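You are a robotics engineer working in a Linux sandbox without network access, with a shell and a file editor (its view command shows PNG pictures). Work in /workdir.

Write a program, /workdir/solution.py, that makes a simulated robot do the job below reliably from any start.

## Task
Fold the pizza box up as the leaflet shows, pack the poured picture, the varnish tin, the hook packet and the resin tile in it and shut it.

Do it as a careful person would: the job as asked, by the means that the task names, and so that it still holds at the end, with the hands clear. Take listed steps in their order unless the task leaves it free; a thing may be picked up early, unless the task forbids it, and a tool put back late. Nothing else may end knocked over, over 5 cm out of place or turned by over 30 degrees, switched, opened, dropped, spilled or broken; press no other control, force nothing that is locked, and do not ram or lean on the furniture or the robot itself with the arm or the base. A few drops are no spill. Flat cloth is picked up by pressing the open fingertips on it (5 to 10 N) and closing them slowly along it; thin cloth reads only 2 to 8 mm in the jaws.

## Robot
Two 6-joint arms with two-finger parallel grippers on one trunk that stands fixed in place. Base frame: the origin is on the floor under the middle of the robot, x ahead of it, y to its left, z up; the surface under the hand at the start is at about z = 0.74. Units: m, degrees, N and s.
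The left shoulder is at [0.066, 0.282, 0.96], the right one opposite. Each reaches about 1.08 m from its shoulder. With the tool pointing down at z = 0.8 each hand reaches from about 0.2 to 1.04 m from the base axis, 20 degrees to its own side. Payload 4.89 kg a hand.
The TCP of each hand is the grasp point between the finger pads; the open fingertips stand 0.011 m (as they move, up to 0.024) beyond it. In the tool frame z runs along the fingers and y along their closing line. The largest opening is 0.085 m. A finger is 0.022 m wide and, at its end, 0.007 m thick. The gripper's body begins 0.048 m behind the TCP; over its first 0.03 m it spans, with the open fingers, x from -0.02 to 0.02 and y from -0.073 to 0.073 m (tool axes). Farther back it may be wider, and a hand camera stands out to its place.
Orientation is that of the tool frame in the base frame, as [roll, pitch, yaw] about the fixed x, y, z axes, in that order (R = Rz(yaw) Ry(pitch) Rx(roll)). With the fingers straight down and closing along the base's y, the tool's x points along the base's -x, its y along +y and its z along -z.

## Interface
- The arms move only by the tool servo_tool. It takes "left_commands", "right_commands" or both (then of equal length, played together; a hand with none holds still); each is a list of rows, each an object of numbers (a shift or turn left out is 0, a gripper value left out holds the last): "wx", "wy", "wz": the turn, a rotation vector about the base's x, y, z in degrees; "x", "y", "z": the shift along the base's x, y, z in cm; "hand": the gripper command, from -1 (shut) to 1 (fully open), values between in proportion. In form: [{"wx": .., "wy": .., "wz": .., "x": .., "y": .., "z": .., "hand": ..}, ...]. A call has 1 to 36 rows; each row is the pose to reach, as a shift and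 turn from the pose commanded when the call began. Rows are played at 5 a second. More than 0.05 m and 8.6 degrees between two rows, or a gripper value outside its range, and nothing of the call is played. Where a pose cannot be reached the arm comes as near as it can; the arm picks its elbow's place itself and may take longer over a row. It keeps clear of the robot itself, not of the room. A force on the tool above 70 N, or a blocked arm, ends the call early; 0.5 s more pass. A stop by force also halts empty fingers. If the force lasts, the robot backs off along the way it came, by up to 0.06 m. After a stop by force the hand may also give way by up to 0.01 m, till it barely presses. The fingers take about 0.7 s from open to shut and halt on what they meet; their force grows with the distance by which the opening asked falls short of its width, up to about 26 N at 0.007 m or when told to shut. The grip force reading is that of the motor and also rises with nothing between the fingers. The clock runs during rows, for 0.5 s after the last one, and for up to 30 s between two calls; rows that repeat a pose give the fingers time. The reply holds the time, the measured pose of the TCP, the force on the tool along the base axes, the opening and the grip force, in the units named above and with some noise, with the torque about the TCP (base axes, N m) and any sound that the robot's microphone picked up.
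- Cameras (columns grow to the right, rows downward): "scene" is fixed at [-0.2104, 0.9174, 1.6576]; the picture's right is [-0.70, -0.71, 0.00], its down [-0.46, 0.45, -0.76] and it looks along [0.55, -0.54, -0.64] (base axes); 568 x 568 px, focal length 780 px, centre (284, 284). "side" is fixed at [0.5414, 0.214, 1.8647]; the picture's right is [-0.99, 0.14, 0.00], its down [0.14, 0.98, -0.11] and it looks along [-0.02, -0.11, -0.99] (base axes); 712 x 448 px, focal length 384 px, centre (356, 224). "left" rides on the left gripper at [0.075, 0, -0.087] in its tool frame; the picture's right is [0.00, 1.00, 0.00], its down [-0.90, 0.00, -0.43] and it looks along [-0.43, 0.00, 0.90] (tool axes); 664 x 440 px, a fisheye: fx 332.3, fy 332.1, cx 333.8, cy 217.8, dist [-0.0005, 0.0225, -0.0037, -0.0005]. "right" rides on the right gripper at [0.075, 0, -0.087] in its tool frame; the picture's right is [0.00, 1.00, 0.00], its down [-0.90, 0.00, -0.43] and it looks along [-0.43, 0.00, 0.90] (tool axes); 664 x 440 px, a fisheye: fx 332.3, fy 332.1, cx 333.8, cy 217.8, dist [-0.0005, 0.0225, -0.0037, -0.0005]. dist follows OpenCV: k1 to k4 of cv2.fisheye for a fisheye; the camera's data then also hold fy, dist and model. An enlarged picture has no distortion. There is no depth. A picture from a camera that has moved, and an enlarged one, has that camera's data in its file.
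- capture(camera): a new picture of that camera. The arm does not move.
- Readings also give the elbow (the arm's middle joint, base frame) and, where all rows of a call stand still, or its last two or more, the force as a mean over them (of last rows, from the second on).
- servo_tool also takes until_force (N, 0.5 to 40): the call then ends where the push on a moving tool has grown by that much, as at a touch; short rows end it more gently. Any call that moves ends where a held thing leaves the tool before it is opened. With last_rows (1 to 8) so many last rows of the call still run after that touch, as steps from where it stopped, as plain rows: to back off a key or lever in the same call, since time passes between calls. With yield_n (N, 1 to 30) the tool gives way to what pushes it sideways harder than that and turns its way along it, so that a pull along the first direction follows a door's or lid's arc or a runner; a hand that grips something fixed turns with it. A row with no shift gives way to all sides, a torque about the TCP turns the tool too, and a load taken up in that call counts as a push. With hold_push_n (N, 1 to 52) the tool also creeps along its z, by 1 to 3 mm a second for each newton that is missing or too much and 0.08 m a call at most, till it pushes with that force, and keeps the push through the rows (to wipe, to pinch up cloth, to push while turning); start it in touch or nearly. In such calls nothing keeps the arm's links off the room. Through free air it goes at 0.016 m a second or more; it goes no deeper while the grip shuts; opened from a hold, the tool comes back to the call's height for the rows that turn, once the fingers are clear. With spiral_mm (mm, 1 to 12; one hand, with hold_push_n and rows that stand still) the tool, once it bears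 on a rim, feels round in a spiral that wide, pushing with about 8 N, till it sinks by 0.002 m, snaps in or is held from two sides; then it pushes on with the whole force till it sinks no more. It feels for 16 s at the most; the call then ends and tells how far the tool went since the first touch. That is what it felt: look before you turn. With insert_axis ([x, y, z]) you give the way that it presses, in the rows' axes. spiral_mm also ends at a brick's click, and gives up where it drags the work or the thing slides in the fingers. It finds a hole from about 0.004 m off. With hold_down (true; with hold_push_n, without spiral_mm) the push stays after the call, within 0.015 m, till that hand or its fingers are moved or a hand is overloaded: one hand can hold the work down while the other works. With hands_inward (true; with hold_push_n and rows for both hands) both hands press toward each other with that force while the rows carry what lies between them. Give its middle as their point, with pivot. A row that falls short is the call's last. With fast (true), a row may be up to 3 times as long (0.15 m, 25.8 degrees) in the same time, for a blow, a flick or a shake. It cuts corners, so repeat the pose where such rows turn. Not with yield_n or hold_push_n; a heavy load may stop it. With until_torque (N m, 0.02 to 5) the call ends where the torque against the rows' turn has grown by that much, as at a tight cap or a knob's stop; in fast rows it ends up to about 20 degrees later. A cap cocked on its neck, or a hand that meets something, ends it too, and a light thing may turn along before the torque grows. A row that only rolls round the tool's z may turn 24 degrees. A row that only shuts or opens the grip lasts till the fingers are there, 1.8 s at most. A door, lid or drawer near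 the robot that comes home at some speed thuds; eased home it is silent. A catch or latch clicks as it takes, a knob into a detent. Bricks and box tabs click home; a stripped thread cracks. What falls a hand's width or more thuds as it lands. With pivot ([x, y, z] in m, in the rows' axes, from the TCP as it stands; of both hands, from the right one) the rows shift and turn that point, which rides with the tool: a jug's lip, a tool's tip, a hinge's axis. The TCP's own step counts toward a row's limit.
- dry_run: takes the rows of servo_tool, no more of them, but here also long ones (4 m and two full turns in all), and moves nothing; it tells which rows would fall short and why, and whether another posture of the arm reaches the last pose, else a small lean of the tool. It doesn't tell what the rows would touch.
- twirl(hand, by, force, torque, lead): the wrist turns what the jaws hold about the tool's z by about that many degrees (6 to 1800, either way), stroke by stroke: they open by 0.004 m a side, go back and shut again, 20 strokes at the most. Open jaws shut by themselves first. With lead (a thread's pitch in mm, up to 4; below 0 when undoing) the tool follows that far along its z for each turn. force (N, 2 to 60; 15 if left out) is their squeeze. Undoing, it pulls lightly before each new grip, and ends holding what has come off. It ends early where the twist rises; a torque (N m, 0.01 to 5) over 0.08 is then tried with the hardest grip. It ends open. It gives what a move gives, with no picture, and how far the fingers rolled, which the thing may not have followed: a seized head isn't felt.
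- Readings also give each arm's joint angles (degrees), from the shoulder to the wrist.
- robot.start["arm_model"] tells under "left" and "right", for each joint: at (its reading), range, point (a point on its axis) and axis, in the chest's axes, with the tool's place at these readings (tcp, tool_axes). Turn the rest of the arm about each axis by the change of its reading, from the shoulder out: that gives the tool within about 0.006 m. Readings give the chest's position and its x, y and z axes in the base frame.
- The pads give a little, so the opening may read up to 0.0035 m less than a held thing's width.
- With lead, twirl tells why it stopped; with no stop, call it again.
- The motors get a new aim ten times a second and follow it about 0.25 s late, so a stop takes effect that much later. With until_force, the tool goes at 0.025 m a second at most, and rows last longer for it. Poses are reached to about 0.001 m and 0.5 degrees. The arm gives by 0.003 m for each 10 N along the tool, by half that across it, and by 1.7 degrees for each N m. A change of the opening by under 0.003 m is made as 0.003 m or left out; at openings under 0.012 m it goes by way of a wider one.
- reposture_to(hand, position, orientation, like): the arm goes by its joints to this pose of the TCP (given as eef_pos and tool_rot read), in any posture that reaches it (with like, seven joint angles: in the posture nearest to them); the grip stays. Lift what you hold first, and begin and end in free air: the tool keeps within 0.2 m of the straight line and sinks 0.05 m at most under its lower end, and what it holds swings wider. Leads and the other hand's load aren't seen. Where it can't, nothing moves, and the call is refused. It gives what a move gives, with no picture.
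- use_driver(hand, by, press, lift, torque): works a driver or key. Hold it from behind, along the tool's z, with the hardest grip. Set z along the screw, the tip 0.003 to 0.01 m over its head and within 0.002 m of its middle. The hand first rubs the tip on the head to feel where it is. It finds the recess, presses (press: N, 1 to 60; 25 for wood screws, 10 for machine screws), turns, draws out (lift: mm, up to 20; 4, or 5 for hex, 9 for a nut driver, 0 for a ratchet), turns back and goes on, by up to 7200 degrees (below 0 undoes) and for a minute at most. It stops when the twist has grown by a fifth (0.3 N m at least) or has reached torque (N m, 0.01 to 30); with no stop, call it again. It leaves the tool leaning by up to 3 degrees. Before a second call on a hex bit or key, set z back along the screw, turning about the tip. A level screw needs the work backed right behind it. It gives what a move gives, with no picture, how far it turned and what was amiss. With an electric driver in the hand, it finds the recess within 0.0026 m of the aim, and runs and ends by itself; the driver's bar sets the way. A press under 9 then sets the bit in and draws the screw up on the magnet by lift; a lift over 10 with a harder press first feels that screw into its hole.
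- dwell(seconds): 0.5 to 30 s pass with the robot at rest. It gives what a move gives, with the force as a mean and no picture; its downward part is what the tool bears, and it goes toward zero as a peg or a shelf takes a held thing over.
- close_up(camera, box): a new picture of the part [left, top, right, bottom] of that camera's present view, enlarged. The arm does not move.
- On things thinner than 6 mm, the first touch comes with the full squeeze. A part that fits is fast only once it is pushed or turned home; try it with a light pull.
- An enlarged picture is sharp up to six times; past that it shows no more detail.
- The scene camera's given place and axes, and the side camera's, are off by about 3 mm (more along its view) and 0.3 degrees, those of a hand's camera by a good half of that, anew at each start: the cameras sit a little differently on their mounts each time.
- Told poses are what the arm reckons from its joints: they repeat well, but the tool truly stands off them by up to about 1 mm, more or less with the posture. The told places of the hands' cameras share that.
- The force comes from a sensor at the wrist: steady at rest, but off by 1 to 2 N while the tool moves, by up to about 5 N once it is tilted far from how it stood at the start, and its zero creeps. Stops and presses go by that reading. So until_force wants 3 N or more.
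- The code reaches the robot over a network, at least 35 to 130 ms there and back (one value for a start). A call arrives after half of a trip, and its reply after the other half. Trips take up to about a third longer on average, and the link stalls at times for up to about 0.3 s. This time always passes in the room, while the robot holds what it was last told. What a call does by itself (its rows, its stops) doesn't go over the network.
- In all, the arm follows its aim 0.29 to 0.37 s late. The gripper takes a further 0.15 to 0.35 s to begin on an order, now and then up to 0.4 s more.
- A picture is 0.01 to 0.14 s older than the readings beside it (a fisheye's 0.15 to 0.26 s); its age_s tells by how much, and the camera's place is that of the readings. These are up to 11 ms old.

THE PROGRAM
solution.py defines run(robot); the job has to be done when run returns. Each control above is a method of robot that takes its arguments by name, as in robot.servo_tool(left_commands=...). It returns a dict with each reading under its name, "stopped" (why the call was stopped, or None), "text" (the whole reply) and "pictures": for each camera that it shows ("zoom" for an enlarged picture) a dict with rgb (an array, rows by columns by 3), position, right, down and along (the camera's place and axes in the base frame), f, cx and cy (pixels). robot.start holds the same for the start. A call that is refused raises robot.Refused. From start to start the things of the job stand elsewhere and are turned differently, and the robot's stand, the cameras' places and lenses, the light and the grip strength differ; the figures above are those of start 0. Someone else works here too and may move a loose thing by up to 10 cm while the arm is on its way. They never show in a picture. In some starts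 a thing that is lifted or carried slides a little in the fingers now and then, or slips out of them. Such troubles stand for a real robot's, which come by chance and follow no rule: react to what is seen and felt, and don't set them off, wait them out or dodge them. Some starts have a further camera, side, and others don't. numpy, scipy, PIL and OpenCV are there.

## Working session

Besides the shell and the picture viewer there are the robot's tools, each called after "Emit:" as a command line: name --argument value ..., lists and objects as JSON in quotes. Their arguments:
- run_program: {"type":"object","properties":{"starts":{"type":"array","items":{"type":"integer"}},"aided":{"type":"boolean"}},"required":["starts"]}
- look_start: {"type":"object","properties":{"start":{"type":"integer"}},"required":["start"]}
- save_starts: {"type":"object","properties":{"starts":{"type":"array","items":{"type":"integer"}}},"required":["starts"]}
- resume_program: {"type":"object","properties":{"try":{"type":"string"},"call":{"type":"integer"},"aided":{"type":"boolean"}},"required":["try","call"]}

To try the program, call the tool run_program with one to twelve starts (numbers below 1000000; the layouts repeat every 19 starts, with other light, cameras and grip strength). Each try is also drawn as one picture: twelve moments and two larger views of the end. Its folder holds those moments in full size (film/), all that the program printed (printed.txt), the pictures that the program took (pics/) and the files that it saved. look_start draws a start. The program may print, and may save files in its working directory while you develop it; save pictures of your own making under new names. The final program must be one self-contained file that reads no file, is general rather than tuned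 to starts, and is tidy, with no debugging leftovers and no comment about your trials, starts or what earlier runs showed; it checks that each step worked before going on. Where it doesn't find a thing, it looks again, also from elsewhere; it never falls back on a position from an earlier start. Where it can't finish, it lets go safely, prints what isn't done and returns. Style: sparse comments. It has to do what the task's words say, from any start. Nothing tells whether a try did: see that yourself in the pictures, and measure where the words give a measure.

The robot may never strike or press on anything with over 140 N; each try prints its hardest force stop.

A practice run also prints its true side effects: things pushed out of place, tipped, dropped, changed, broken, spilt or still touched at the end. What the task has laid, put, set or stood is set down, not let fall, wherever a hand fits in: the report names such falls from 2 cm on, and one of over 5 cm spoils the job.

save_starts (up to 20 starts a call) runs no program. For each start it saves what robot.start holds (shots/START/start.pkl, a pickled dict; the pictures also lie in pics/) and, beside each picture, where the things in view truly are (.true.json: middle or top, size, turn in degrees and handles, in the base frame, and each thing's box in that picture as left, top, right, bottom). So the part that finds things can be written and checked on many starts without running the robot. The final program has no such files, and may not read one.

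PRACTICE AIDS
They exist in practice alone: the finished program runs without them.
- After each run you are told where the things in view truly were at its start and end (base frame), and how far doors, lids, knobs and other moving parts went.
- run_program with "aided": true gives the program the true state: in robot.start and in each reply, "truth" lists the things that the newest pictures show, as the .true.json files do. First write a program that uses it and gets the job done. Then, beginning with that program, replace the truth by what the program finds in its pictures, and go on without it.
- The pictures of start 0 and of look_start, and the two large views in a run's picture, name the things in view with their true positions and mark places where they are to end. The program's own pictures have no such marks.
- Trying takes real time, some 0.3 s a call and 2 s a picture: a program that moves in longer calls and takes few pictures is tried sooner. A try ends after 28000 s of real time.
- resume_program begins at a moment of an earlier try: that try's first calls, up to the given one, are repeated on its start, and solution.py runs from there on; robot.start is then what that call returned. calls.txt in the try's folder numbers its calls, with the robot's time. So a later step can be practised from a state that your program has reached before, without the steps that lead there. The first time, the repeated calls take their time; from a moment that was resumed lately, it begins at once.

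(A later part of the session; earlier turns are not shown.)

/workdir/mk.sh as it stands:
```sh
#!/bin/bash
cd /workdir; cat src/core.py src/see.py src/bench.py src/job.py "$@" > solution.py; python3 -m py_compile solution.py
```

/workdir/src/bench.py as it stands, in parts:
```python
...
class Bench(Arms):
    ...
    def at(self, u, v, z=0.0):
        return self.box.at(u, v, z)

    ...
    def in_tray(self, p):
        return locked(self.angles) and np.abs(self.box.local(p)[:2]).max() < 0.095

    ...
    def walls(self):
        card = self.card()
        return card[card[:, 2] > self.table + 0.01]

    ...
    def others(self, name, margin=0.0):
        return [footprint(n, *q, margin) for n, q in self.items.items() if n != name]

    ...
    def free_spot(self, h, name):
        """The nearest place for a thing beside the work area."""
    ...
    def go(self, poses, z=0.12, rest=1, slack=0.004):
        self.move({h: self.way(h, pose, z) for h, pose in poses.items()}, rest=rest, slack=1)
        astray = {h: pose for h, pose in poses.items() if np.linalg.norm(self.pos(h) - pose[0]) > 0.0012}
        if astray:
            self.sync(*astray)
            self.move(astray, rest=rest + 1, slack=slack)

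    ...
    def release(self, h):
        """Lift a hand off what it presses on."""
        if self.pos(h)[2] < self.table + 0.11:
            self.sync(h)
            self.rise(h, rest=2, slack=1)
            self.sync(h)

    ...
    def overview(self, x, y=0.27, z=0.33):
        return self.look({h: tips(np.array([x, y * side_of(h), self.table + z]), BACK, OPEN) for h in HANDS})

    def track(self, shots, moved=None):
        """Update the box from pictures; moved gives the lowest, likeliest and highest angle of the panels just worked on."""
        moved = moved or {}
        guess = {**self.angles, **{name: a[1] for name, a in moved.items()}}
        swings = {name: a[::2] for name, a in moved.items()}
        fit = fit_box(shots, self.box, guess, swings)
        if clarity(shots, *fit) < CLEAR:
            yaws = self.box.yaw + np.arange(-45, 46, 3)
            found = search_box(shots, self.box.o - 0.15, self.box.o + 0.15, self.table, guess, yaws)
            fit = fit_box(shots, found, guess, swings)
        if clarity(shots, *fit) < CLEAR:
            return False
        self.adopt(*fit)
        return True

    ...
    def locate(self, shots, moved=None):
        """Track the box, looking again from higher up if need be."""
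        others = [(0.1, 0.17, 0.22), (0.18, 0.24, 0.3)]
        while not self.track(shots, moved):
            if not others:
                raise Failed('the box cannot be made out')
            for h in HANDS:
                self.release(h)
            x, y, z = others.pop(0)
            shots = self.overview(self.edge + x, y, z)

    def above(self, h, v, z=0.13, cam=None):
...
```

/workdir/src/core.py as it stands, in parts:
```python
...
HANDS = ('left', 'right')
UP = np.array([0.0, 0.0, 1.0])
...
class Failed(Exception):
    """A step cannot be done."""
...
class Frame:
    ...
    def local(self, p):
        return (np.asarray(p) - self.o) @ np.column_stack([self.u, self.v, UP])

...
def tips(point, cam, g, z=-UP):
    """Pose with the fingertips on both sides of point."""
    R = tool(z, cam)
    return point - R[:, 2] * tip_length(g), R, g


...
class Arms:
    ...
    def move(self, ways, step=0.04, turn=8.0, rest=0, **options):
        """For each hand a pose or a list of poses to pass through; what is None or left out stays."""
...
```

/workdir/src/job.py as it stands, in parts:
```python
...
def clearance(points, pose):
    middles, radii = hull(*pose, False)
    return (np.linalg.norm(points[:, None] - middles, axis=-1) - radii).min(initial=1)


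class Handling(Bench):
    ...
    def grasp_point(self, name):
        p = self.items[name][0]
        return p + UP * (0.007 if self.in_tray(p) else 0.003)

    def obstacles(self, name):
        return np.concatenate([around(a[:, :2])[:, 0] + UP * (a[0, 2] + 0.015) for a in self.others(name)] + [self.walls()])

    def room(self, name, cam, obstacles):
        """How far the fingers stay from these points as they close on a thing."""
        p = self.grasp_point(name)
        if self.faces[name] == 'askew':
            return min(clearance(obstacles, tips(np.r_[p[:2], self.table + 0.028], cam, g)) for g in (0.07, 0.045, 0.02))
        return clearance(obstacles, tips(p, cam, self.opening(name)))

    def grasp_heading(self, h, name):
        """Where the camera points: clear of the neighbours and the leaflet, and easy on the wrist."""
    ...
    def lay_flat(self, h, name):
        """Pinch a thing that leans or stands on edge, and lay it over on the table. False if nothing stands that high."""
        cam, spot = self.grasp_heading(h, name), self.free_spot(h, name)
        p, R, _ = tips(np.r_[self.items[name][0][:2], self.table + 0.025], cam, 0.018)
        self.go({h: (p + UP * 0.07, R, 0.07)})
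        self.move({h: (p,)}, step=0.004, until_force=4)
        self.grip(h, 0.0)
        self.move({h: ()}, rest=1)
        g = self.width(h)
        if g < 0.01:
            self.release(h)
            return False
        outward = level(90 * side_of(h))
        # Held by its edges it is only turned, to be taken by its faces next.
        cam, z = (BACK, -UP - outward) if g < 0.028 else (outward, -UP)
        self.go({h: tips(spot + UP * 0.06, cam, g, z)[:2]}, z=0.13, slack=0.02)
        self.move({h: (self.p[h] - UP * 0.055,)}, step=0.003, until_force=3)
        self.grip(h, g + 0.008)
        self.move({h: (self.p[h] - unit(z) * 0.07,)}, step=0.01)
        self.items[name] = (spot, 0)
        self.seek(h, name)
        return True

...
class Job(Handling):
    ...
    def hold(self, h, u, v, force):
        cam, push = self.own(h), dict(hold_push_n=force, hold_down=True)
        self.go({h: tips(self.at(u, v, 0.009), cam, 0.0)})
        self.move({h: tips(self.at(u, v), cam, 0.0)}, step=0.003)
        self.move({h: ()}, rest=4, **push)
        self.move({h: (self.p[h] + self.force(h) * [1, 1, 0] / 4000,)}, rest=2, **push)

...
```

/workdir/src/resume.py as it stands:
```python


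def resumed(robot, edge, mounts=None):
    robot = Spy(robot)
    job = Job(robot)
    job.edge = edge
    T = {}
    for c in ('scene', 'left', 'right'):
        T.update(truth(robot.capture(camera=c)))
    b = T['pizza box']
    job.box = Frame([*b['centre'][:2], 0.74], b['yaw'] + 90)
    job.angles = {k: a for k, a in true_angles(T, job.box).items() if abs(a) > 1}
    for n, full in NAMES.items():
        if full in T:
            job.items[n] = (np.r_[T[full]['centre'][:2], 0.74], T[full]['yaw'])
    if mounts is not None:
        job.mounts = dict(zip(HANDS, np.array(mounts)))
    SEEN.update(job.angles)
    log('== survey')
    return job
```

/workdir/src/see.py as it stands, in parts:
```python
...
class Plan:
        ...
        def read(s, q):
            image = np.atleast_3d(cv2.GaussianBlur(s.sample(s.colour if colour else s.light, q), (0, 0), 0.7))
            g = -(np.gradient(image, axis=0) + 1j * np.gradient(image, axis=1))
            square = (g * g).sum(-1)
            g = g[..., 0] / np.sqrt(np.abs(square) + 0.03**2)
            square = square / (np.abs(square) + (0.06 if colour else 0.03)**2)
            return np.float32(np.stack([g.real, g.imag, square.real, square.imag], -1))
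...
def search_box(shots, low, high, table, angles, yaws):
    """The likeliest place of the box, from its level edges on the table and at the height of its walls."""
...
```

```bash
cd /workdir && cp -r src old/src_060 && python3 - <<'EOF'
import re
p='src/job.py'; s=open(p).read()
s=s.replace("""        p = self.items[name][0]
        return p + UP * (0.007 if self.in_tray(p) else 0.003)
""","""        p = self.items[name][0]
        if self.faces[name] != 'askew':
            return p + UP * (0.007 if self.in_tray(p) else 0.003)
        if self.in_tray(p):
            p = self.at(*np.clip(self.box.local(p)[:2], (-0.068, -0.064), (0.068, 0.073)))
        return np.r_[p[:2], self.table + 0.025]
""")
s=s.replace("""            return min(clearance(obstacles, tips(np.r_[p[:2], self.table + 0.028], cam, g)) for g in (0.07, 0.045, 0.02))
""","""            return min(clearance(obstacles, tips(p, cam, g)) for g in (0.07, 0.045, 0.02))
""")
s=s.replace("""        \"\"\"Pinch a thing that leans or stands on edge, and lay it over on the table. False if nothing stands that high.\"\"\"
        cam, spot = self.grasp_heading(h, name), self.free_spot(h, name)
        p, R, _ = tips(np.r_[self.items[name][0][:2], self.table + 0.025], cam, 0.018)
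        self.go({h: (p + UP * 0.07, R, 0.07)})
        self.move({h: (p,)}, step=0.004, until_force=4)
""","""        \"\"\"Pinch a thing that leans or stands on edge, and lay it over on the table. False if it gives no hold.\"\"\"
        cam, spot = self.grasp_heading(h, name), self.free_spot(h, name)
        if self.room(name, cam, self.walls()) < -0.004:
            return False
        p, R, _ = tips(self.grasp_point(name), cam, 0.018)
        self.go({h: (p + UP * 0.07, R, 0.07)})
        if self.move({h: (p,)}, step=0.004, until_force=4):
            self.move({h: (self.p[h] + UP * 0.008,)})
""")
open(p,'w').write(s)
p='src/bench.py'; s=open(p).read()
s=s.replace("""    def track(self, shots, moved=None):
""","""    def track(self, shots, moved=None, within=0.15):
""")
s=s.replace("""            yaws = self.box.yaw + np.arange(-45, 46, 3)
            found = search_box(shots, self.box.o - 0.15, self.box.o + 0.15, self.table, guess, yaws)
""","""            yaws = self.box.yaw + np.arange(-300 * within, 300 * within + 1, 3)
            found = search_box(shots, self.box.o - within, self.box.o + within, self.table, guess, yaws)
""")
s=s.replace("""        others = [(0.1, 0.17, 0.22), (0.18, 0.24, 0.3)]
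        while not self.track(shots, moved):
            if not others:
                raise Failed('the box cannot be made out')
            for h in HANDS:
                self.release(h)
            x, y, z = others.pop(0)
            shots = self.overview(self.edge + x, y, z)
""","""        others, within = [(0.1, 0.17, 0.22, 0.15), (0.18, 0.24, 0.3, 0.4)], 0.15
        while not self.track(shots, moved, within):
            if not others:
                raise Failed('the box cannot be made out')
            for h in HANDS:
                self.release(h)
            x, y, z, within = others.pop(0)
            shots = self.overview(self.edge + x, y, z)
""")
open(p,'w').write(s)
EOF
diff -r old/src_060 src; cat src/log.py | head -170; cat P; cat L
```

```text
diff -r old/src_060/bench.py src/bench.py
158c158
<     def track(self, shots, moved=None):
---
>     def track(self, shots, moved=None, within=0.15):
165,166c165,166
<             yaws = self.box.yaw + np.arange(-45, 46, 3)
<             found = search_box(shots, self.box.o - 0.15, self.box.o + 0.15, self.table, guess, yaws)
---
>             yaws = self.box.yaw + np.arange(-300 * within, 300 * within + 1, 3)
>             found = search_box(shots, self.box.o - within, self.box.o + within, self.table, guess, yaws)
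184,185c184,185
<         others = [(0.1, 0.17, 0.22), (0.18, 0.24, 0.3)]
<         while not self.track(shots, moved):
---
>         others, within = [(0.1, 0.17, 0.22, 0.15), (0.18, 0.24, 0.3, 0.4)], 0.15
>         while not self.track(shots, moved, within):
190c190
<             x, y, z = others.pop(0)
---
>             x, y, z, within = others.pop(0)
diff -r old/src_060/job.py src/job.py
20c20,24
<         return p + UP * (0.007 if self.in_tray(p) else 0.003)
---
>         if self.faces[name] != 'askew':
>             return p + UP * (0.007 if self.in_tray(p) else 0.003)
>         if self.in_tray(p):
>             p = self.at(*np.clip(self.box.local(p)[:2], (-0.068, -0.064), (0.068, 0.073)))
>         return np.r_[p[:2], self.table + 0.025]
29c33
<             return min(clearance(obstacles, tips(np.r_[p[:2], self.table + 0.028], cam, g)) for g in (0.07, 0.045, 0.02))
---
>             return min(clearance(obstacles, tips(p, cam, g)) for g in (0.07, 0.045, 0.02))
102c106
<         """Pinch a thing that leans or stands on edge, and lay it over on the table. False if nothing stands that high."""
---
>         """Pinch a thing that leans or stands on edge, and lay it over on the table. False if it gives no hold."""
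104c108,110
<         p, R, _ = tips(np.r_[self.items[name][0][:2], self.table + 0.025], cam, 0.018)
---
>         if self.room(name, cam, self.walls()) < -0.004:
>             return False
>         p, R, _ = tips(self.grasp_point(name), cam, 0.018)
106c112,113
<         self.move({h: (p,)}, step=0.004, until_force=4)
---
>         if self.move({h: (p,)}, step=0.004, until_force=4):
>             self.move({h: (self.p[h] + UP * 0.008,)})


import pickle, sys, traceback
TRUTH = {}


def log(*a):
    with open('log.txt', 'a') as f:
        print(*a, file=f)


def fmt(v, k=1, d=0):
    return '[' + ' '.join(f'{x * k:.{d}f}' for x in v) + ']'


def truth(r):
    return {t['name'].replace('pizza box ', ''): t for t in r.get('truth') or []}


def nm(n):
    return n if isinstance(n, str) else n[0][0] + ''.join('+' if k > 0 else '-' for k in n[1:])


def true_angles(T, box):
    a = {}
    for n, t in T.items():
        if 'now' in t:
            s = int(np.sign(box.local(t['centre'])[0]))
            k = {'front wall': 'front', 'wall top': 'top', 'inner wall': 'inner', 'back wall': 'back', 'lid': 'lid', 'lid flap': 'flap'}.get(n)
            a[k or (('side', s) if 'side' in n else ('wing', s) if 'wing' in n else ('ear', s, -1 if 'front' in n else 1))] = t['now']
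    return a


def callers():
    f, out = sys._getframe(2), []
    while f and f.f_code.co_name != 'run':
        n = f.f_code.co_name
        if n not in ('play', 'move', 'call', '<lambda>', 'until', 'attempt', 'wrapped', '<listcomp>', 'dev_call'):
            out.append(n)
        f = f.f_back
    return '<'.join(out[:2])


def box_err(self, T):
    b = T.get('pizza box')
    return '' if b is None or self.box is None else f" box{fmt(self.box.local(b['centre'])[:2], 1000, 1)}y{wrap(b['yaw'] + 90 - self.box.yaw):.0f}" + (f"t{b['tilt']}" if b['tilt'] else '')


_call, SEEN = Arms.call, {}


def changed(text):
    now = np.array([float(x) for x in re.findall(r'-?[0-9.]+', text)[:3]] or [0, 0, 0])
    if np.abs(now - SEEN.get('err', 0)).max() > 1.6 or 't' in text:
        SEEN['err'] = now
        return text
    return ''


def dev_call(self, control, **arguments):
    r = _call(self, control, **arguments)
    self.n = getattr(self, 'n', 0) + 1
    T, s = truth(r), ''
    if self.box is not None:
        B = np.column_stack([self.u, self.v, UP])
        s = ' '.join(f"{'F' if h == self.F else 'L'}{fmt(self.box.local(self.pos(h)), 1000)}f{fmt(B.T @ self.force(h))}w{self.width(h) * 1000:.0f}" for h in (self.F, self.L)
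                     if h + '_commands' in arguments or np.linalg.norm(self.force(h)) > 8 and np.linalg.norm(self.force(h) - SEEN.get(h, 0)) > 6)
        SEEN.update({h: self.force(h) for h in HANDS})
        now = true_angles(T, self.box)
        s += ''.join(f' {nm(k)}={a:.0f}' for k, a in now.items() if abs(a - SEEN.get(k, 0)) > 1.5)
        SEEN.update({k: a for k, a in now.items() if abs(a - SEEN.get(k, 0)) > 1.5})
    extra = [l.replace('; the commanded pose is now the measured one', '').replace('the held thing left the tool', 'LEFT')[:110] for l in r['text'].split('\n') if (':' not in l or any(k in l for k in ('sound', 'reach', 'stop', 'click', 'short', 'heard'))) and 'so far' not in l and 'as much as was asked' not in l and l.strip()]
    log(f"{r.get('clock'):.0f} {callers()} {s}{changed(box_err(self, T))}", '!!' + str(extra) if extra else '')
    return r


Arms.call = dev_call


class Spy:
    def __init__(self, robot):
        self._robot = robot

    def __getattr__(self, k):
        return getattr(self._robot, k)

    def capture(self, camera):
        r = self._robot.capture(camera=camera)
        TRUTH.update(truth(r))
        return r


_shots = Bench.shots


def dev_shots(self, *hands):
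    TRUTH.clear()
    shots = _shots(self, *hands)
    with open('data.pkl', 'ab') as f:
        for s in shots:
            c = dict(s.told, rgb=cv2.imencode('.png', s.rgb)[1])
            pickle.dump(dict(tag=callers(), hand=s.name, cam=c, clock=self.last.get('clock'), p={k: self.pos(k) for k in HANDS}, R={k: self.ori(k) for k in HANDS},
                             g={k: self.width(k) for k in HANDS}, truth=dict(TRUTH), mount=self.mounts[s.name].copy(), angles=dict(self.angles), items=dict(self.items), faces=dict(self.faces),
                             box=self.box and (self.box.o.copy(), self.box.yaw)), f)
    return shots


Bench.shots = dev_shots


def spy(cls, name, report):
    inner = getattr(cls, name)

    def wrapped(self, *a, **k):
        before = self.box
        r = inner(self, *a, **k)
        log('   ', name, report(self, r, before, *a, **k))
        return r
    setattr(cls, name, wrapped)


def report_box(self, r, before, shots, *a):
    true = true_angles(TRUTH, self.box)
    names = [n for m in a if isinstance(m, dict) for n in m]
    names = list(dict.fromkeys(names + [n for n in true if abs(true[n] - self.angles.get(n, 0)) > 5]))
    return (f"{'ok' if r else '!!NO'} c{clarity(shots, self.box, self.angles):.2f} moved{fmt(before.local(self.box.o)[:2], 1000)}y{wrap(self.box.yaw - before.yaw):.1f}{box_err(self, TRUTH)} "
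            + ' '.join(f"{nm(n)}={self.angles.get(n, 0):.0f}" + (f"/{true[n]:.0f}" if n in true else '') for n in names))


def report_item(self, name):
    p, yaw = self.items[name]
    t = TRUTH.get(NAMES[name])
    return f"{name} {fmt(self.box.local(p), 1000)} y{wrap(yaw - self.box.yaw):.0f}" + ('' if not t else f" err{fmt((p - t['centre'])[:2], 1000)} z{(t['centre'][2] - .74) * 1000:.0f} tilt{t['tilt']}")


spy(Bench, 'track', report_box)
spy(Bench, 'confirm', report_box)
spy(Bench, 'see_item', lambda self, r, b, h, name: ('ok ' if r else '!!NO ') + report_item(self, name))
spy(Bench, 'find', lambda self, r, b, name, shots=None: report_item(self, name))
spy(Bench, 'seek', lambda self, r, b, h, name, again=True: self.faces[name] + ' ' + report_item(self, name))
spy(Handling, 'way_out', lambda self, r, b, h, name: fmt(self.box.local(self.box.o + r[0]), 1000) + ' from ' + fmt(self.box.local(r[1]), 1000) + (' push' if r[3] else ' drag'))
spy(Handling, 'lay_flat', lambda self, r, b, h, name: '!!' + str(r))
spy(Bench, 'calibrate', lambda self, r, b: f'edge {self.edge:.3f} table {self.table:.4f} ' + ' '.join(fmt(m, 1000, 1) for m in self.mounts.values()) + box_err(self, TRUTH))
_snag = Snag.__init__
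Snag.__init__ = lambda self, *a: (log('    !!SNAG', callers(), str(a)[:100]), _snag(self, *a))[1]


def staged(name):
    inner = getattr(Job, name)

    def wrapped(self):
        log('==', name)
        if name == globals().get('STOP'):
            raise Failed('dev stop')
        return inner(self)
    setattr(Job, name, wrapped)


for _n in ('survey', 'calibrate', 'lay_out', 'fold_sides', 'fold_ears', 'fold_front', 'crease_lid', 'raise_lid', 'pack', 'shut', 'slide_on'):
    staged(_n)
_run = run


def run(robot):
    try:
        _run(Spy(robot))
    except Exception:
        log('!!' + traceback.format_exc())
        print(traceback.format_exc()[-600:])
#!/bin/bash
# P [run-glob]: short log of item handling
for d in /workdir/runs/${1:-$(ls /workdir/runs | tail -1)}; do echo "### $d"; grep -E "DROP|seek |way_out|!!|find |Error|File" $d/log.txt | grep -v "injected\|^[0-9]* go<\|roll_front\|click\|lower_lid" | sed 's/^ *//' | cut -c1-${W:-130}; done
#!/bin/bash
# L [start] [from-stage] [to-stage] [run]: log of the newest run
r=${4:-$(ls /workdir/runs | tail -1 | cut -c1-3)}
for d in /workdir/runs/${r}_start${1:-*}; do echo "#### $d"; sed -n "/== ${2:-survey}/,/== ${3:-XXX}/p" $d/log.txt | cut -c1-${W:-200}; done
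```

```bash
cd /workdir && sed -i 's/np.arange(-300 \* within, 300 \* within + 1, 3)/np.arange(-45, 46, 3)/' src/bench.py && ./mk.sh src/log.py src/resume.py src/inject.py src/x.py
```

```text
(no output)
```

Emit:
resume_program --try "048_start44" --call 249 --aided true

```text
start 44: the program ran to its end; ended at 1603 s after 506 calls; force stops 0; side effects: none; picture: runs/061_start44/film.png
truly, at the start (base frame, m): pizza box middle [0.709, -0.025, 0.741], turned 160.0 degrees; poured picture middle [0.681, 0.353, 0.748], turned 142.0 degrees; pizza box inside top [0.708, -0.027, 0.743], turned 160.0 degrees; varnish tin middle [0.563, 0.153, 0.749], turned 24.0 degrees; hook packet middle [0.607, -0.462, 0.749], turned 178.0 degrees; resin tile middle [0.736, -0.397, 0.748], turned -114.0 degrees; pizza box right front ear middle [0.641, 0.129, 0.741], turned to -0.0 degrees (shut 90.0, open 0.0); pizza box right side middle [0.6, 0.014, 0.741], turned to 0.0 degrees (shut 90.0, open 0.0); pizza box lid middle [0.629, -0.248, 0.741], turned to 0.0 degrees (shut 90.0, open 0.0); pizza box lid flap middle [0.592, -0.352, 0.741], turned to 0.0 degrees (shut 90.0, open 0.0); pizza box right lid wing middle [0.529, -0.215, 0.741], turned to 0.0 degrees (shut 90.0, open 0.0); pizza box left lid wing middle [0.728, -0.286, 0.741], turned to 0.0 degrees (shut 90.0, open 0.0); pizza box front wall middle [0.75, 0.089, 0.741], turned to -0.0 degrees (shut 90.0, open 0.0); pizza box wall top middle [0.759, 0.114, 0.741], turned to -0.0 degrees (shut 90.0, open 0.0); pizza box back wall middle [0.668, -0.139, 0.741], turned to -0.0 degrees (shut 90.0, open 0.0); pizza box inner wall middle [0.768, 0.14, 0.741], turned to 0.0 degrees (shut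 90.0, open 0.0)
truly, at the end (base frame, m): pizza box middle [0.538, -0.011, 0.741], turned -179.0 degrees; poured picture middle [0.539, -0.062, 0.751], turned -89.0 degrees; pizza box inside top [0.538, -0.012, 0.743], turned -179.0 degrees; varnish tin middle [0.485, 0.013, 0.752], turned 33.0 degrees; hook packet middle [0.538, 0.01, 0.752], turned 91.0 degrees; resin tile middle [0.592, 0.015, 0.751], turned -179.0 degrees; pizza box wall top middle [0.536, 0.083, 0.789], turned to 92.4 degrees (shut 90.0, open 0.0); pizza box lid middle [0.538, -0.018, 0.789], turned to 92.9 degrees (shut 90.0, open 0.0); pizza box lid flap middle [0.536, 0.075, 0.769], turned to 86.7 degrees (shut 90.0, open 0.0); pizza box inner wall middle [0.536, 0.079, 0.766], turned to 86.7 degrees (shut 90.0, open 0.0); pizza box front wall middle [0.536, 0.086, 0.766], turned to 89.4 degrees (shut 90.0, open 0.0); pizza box right lid wing middle [0.452, -0.016, 0.77], turned to 95.1 degrees (shut 90.0, open 0.0); pizza box left lid wing middle [0.623, -0.013, 0.77], turned to 95.0 degrees (shut 90.0, open 0.0); pizza box right side middle [0.446, -0.012, 0.766], turned to 90.0 degrees (shut 90.0, open 0.0); pizza box left side middle [0.629, -0.009, 0.766], turned to 90.0 degrees (shut 90.0, open 0.0); pizza box back wall middle [0.539, -0.108, 0.766], turned to 87.4 degrees (shut 90.0, open 0.0)
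truly, parts that move: pizza box right front ear turns from 90 (shut) to 0 (open) degrees: -0 at the start, -0 to 89.6 on the way, 89.6 at the end; pizza box right side turns from 90 (shut) to 0 (open) degrees: 0 at the start, 0 to 90 on the way, 90 at the end; pizza box lid turns from 90 (shut) to 0 (open) degrees: 0 at the start, 0 to 92.9 on the way, 92.9 at the end; pizza box lid flap turns from 90 (shut) to 0 (open) degrees: 0 at the start, 0 to 105.8 on the way, 86.7 at the end; pizza box right lid wing turns from 90 (shut) to 0 (open) degrees: 0 at the start, 0 to 95.2 on the way, 95.1 at the end; pizza box left lid wing turns from 90 (shut) to 0 (open) degrees: 0 at the start, 0 to 95.1 on the way, 95 at the end; pizza box front wall turns from 90 (shut) to 0 (open) degrees: -0 at the start, -0 to 89.4 on the way, 89.4 at the end; pizza box wall top turns from 90 (shut) to 0 (open) degrees: -0 at the start, -0 to 92.5 on the way, 92.4 at the end
```

```bash
cd /workdir && ./P | head -90
```

```text
### /workdir/runs/061_start44
DROP picture 0 [44 -92]
seek askew picture [45 -73 35] y127 err[7 5] z47 tilt34
lay_flat !!False
way_out [-9 34 0] from [68 -155 8] push
seek askew picture [25 -38 18] y128 err[2 -1] z38 tilt24
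seek top picture [37 -300 0] y176 err[-2 2] z8 tilt0
lay_flat !!True
!!PACKED picture ('[-1 52 11]', 0)
DROP tin 0 [-29 -91]
seek bottom tin [-29 -47 3] y90 err[-0 1] z12 tilt180
!!PACKED tin ('[-51 -23 12]', 180)
815 carry<dev_carry L[184 30 63]f[-1 1 0]w52 !!['stopped in row 20 (right hand): LEFT']
!!SNAG carry<dev_carry ('stopped in row 20 (right hand): the held thing left the tool; the commanded pose is now the measur
seek top hooks [183 28 0] y91 err[-1 1] z9 tilt0
DROP hooks 0 [101 8]
seek bottom hooks [162 -16 0] y157 err[-2 1] z9 tilt180
!!PACKED hooks ('[1 -19 12]', 180)
DROP hooks 0 [8 -77]
seek top hooks [7 -12 3] y180 err[-0 1] z12 tilt0
seek top hooks [7 -12 3] y-180 err[-0 1] z12 tilt0
way_out [30 -17 0] from [-34 11 8] push
seek top hooks [32 -21 3] y-168 err[-0 1] z12 tilt0
!!PACKED hooks ('[1 -18 12]', 0)
1106 carry<dev_carry L[184 395 62]f[-1 -0 -0]w32 !!['stopped in row 8 (right hand): LEFT']
!!SNAG carry<dev_carry ('stopped in row 8 (right hand): the held thing left the tool; the commanded pose is now the measure
seek top tile [181 401 0] y129 err[-1 1] z8 tilt0
DROP tile 0 [96 -6]
seek askew tile [-39 19 51] y89 err[-145 -71] z21 tilt90
lay_flat !!False
way_out [-0 35 0] from [-39 19 20] drag
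seek askew tile [-72 -69 35] y90 err[-179 10] z21 tilt90
lay_flat !!False
way_out [-19 -5 0] from [-34 -59 8] push
seek askew tile [-68 -69 35] y90 err[-173 11] z21 tilt90
seek askew tile [-68 -69 35] y90 err[-173 11] z21 tilt90
lay_flat !!False
way_out [-20 -0 0] from [-33 -69 8] push
seek askew tile [-38 21 51] y90 err[-143 -79] z21 tilt90
seek askew tile [-38 21 51] y90 err[-143 -79] z21 tilt90
lay_flat !!False
way_out [-20 -0 0] from [-38 21 20] drag
seek askew tile [106 -57 18] y92 err[-11 1] z21 tilt90
seek askew tile [106 -57 18] y92 err[-11 1] z21 tilt90
seek askew tile [106 -288 0] y171 err[-1 -8] z21 tilt90
lay_flat !!True
seek top tile [108 -305 0] y90 err[-1 2] z8 tilt0
lay_flat !!True
!!PACKED tile ('[56 -24 11]', 0)
!!SHUT True
```

```bash
cd /workdir; ./mk.sh && wc -l solution.py && awk 'length>130{print FILENAME": "FNR": "length}' solution.py; python3 -m pyflakes solution.py 2>&1 | head; python3 - <<'EOF'
import ast,re
s=open('/workdir/solution.py').read()
t=ast.parse(s)
names=set()
for n in ast.walk(t):
    if isinstance(n,(ast.FunctionDef,ast.ClassDef)): names.add(n.name)
for n in t.body:
    if isinstance(n,ast.Assign):
        for x in ast.walk(n.targets[0]):
            if isinstance(x,ast.Name): names.add(x.id)
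for n in sorted(names):
    if len(re.findall(r'\b'+n+r'\b',s))<2: print('unused',n)
print([l.strip() for l in s.split('\n') if '#' in l])
EOF
nproc; free -g | head -2
```

```text
1717 solution.py
python3.13: No module named pyflakes
unused run
['# Geometry', "# Moving the hands. A pose is a position, the tool's axes and an opening.", '# Card that slides off a finger is reported as a loss: go on from there.', "# The box: the card's thickness, the height of the walls, and how far the creases lie from the middle of the base", '# Seeing the box', '# Seeing the things', '# The job', '# For a table edge this far ahead, the least and the most y of the base at which both arms reach all creases', '# Looking', '# Held by its edges it is only turned, to be taken by its faces next.', "# Laying the blank square at the table's edge, so that its near flaps overhang", '# Folding: one hand presses the box down while the other works on it', '# Raising and shutting the lid', '# Packing']
2
               total        used        free      shared  buff/cache   available
Mem:               3           0           3           0           0           3
```

```bash
cd /workdir && ./mk.sh src/log.py
```

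```text
(no output)
```

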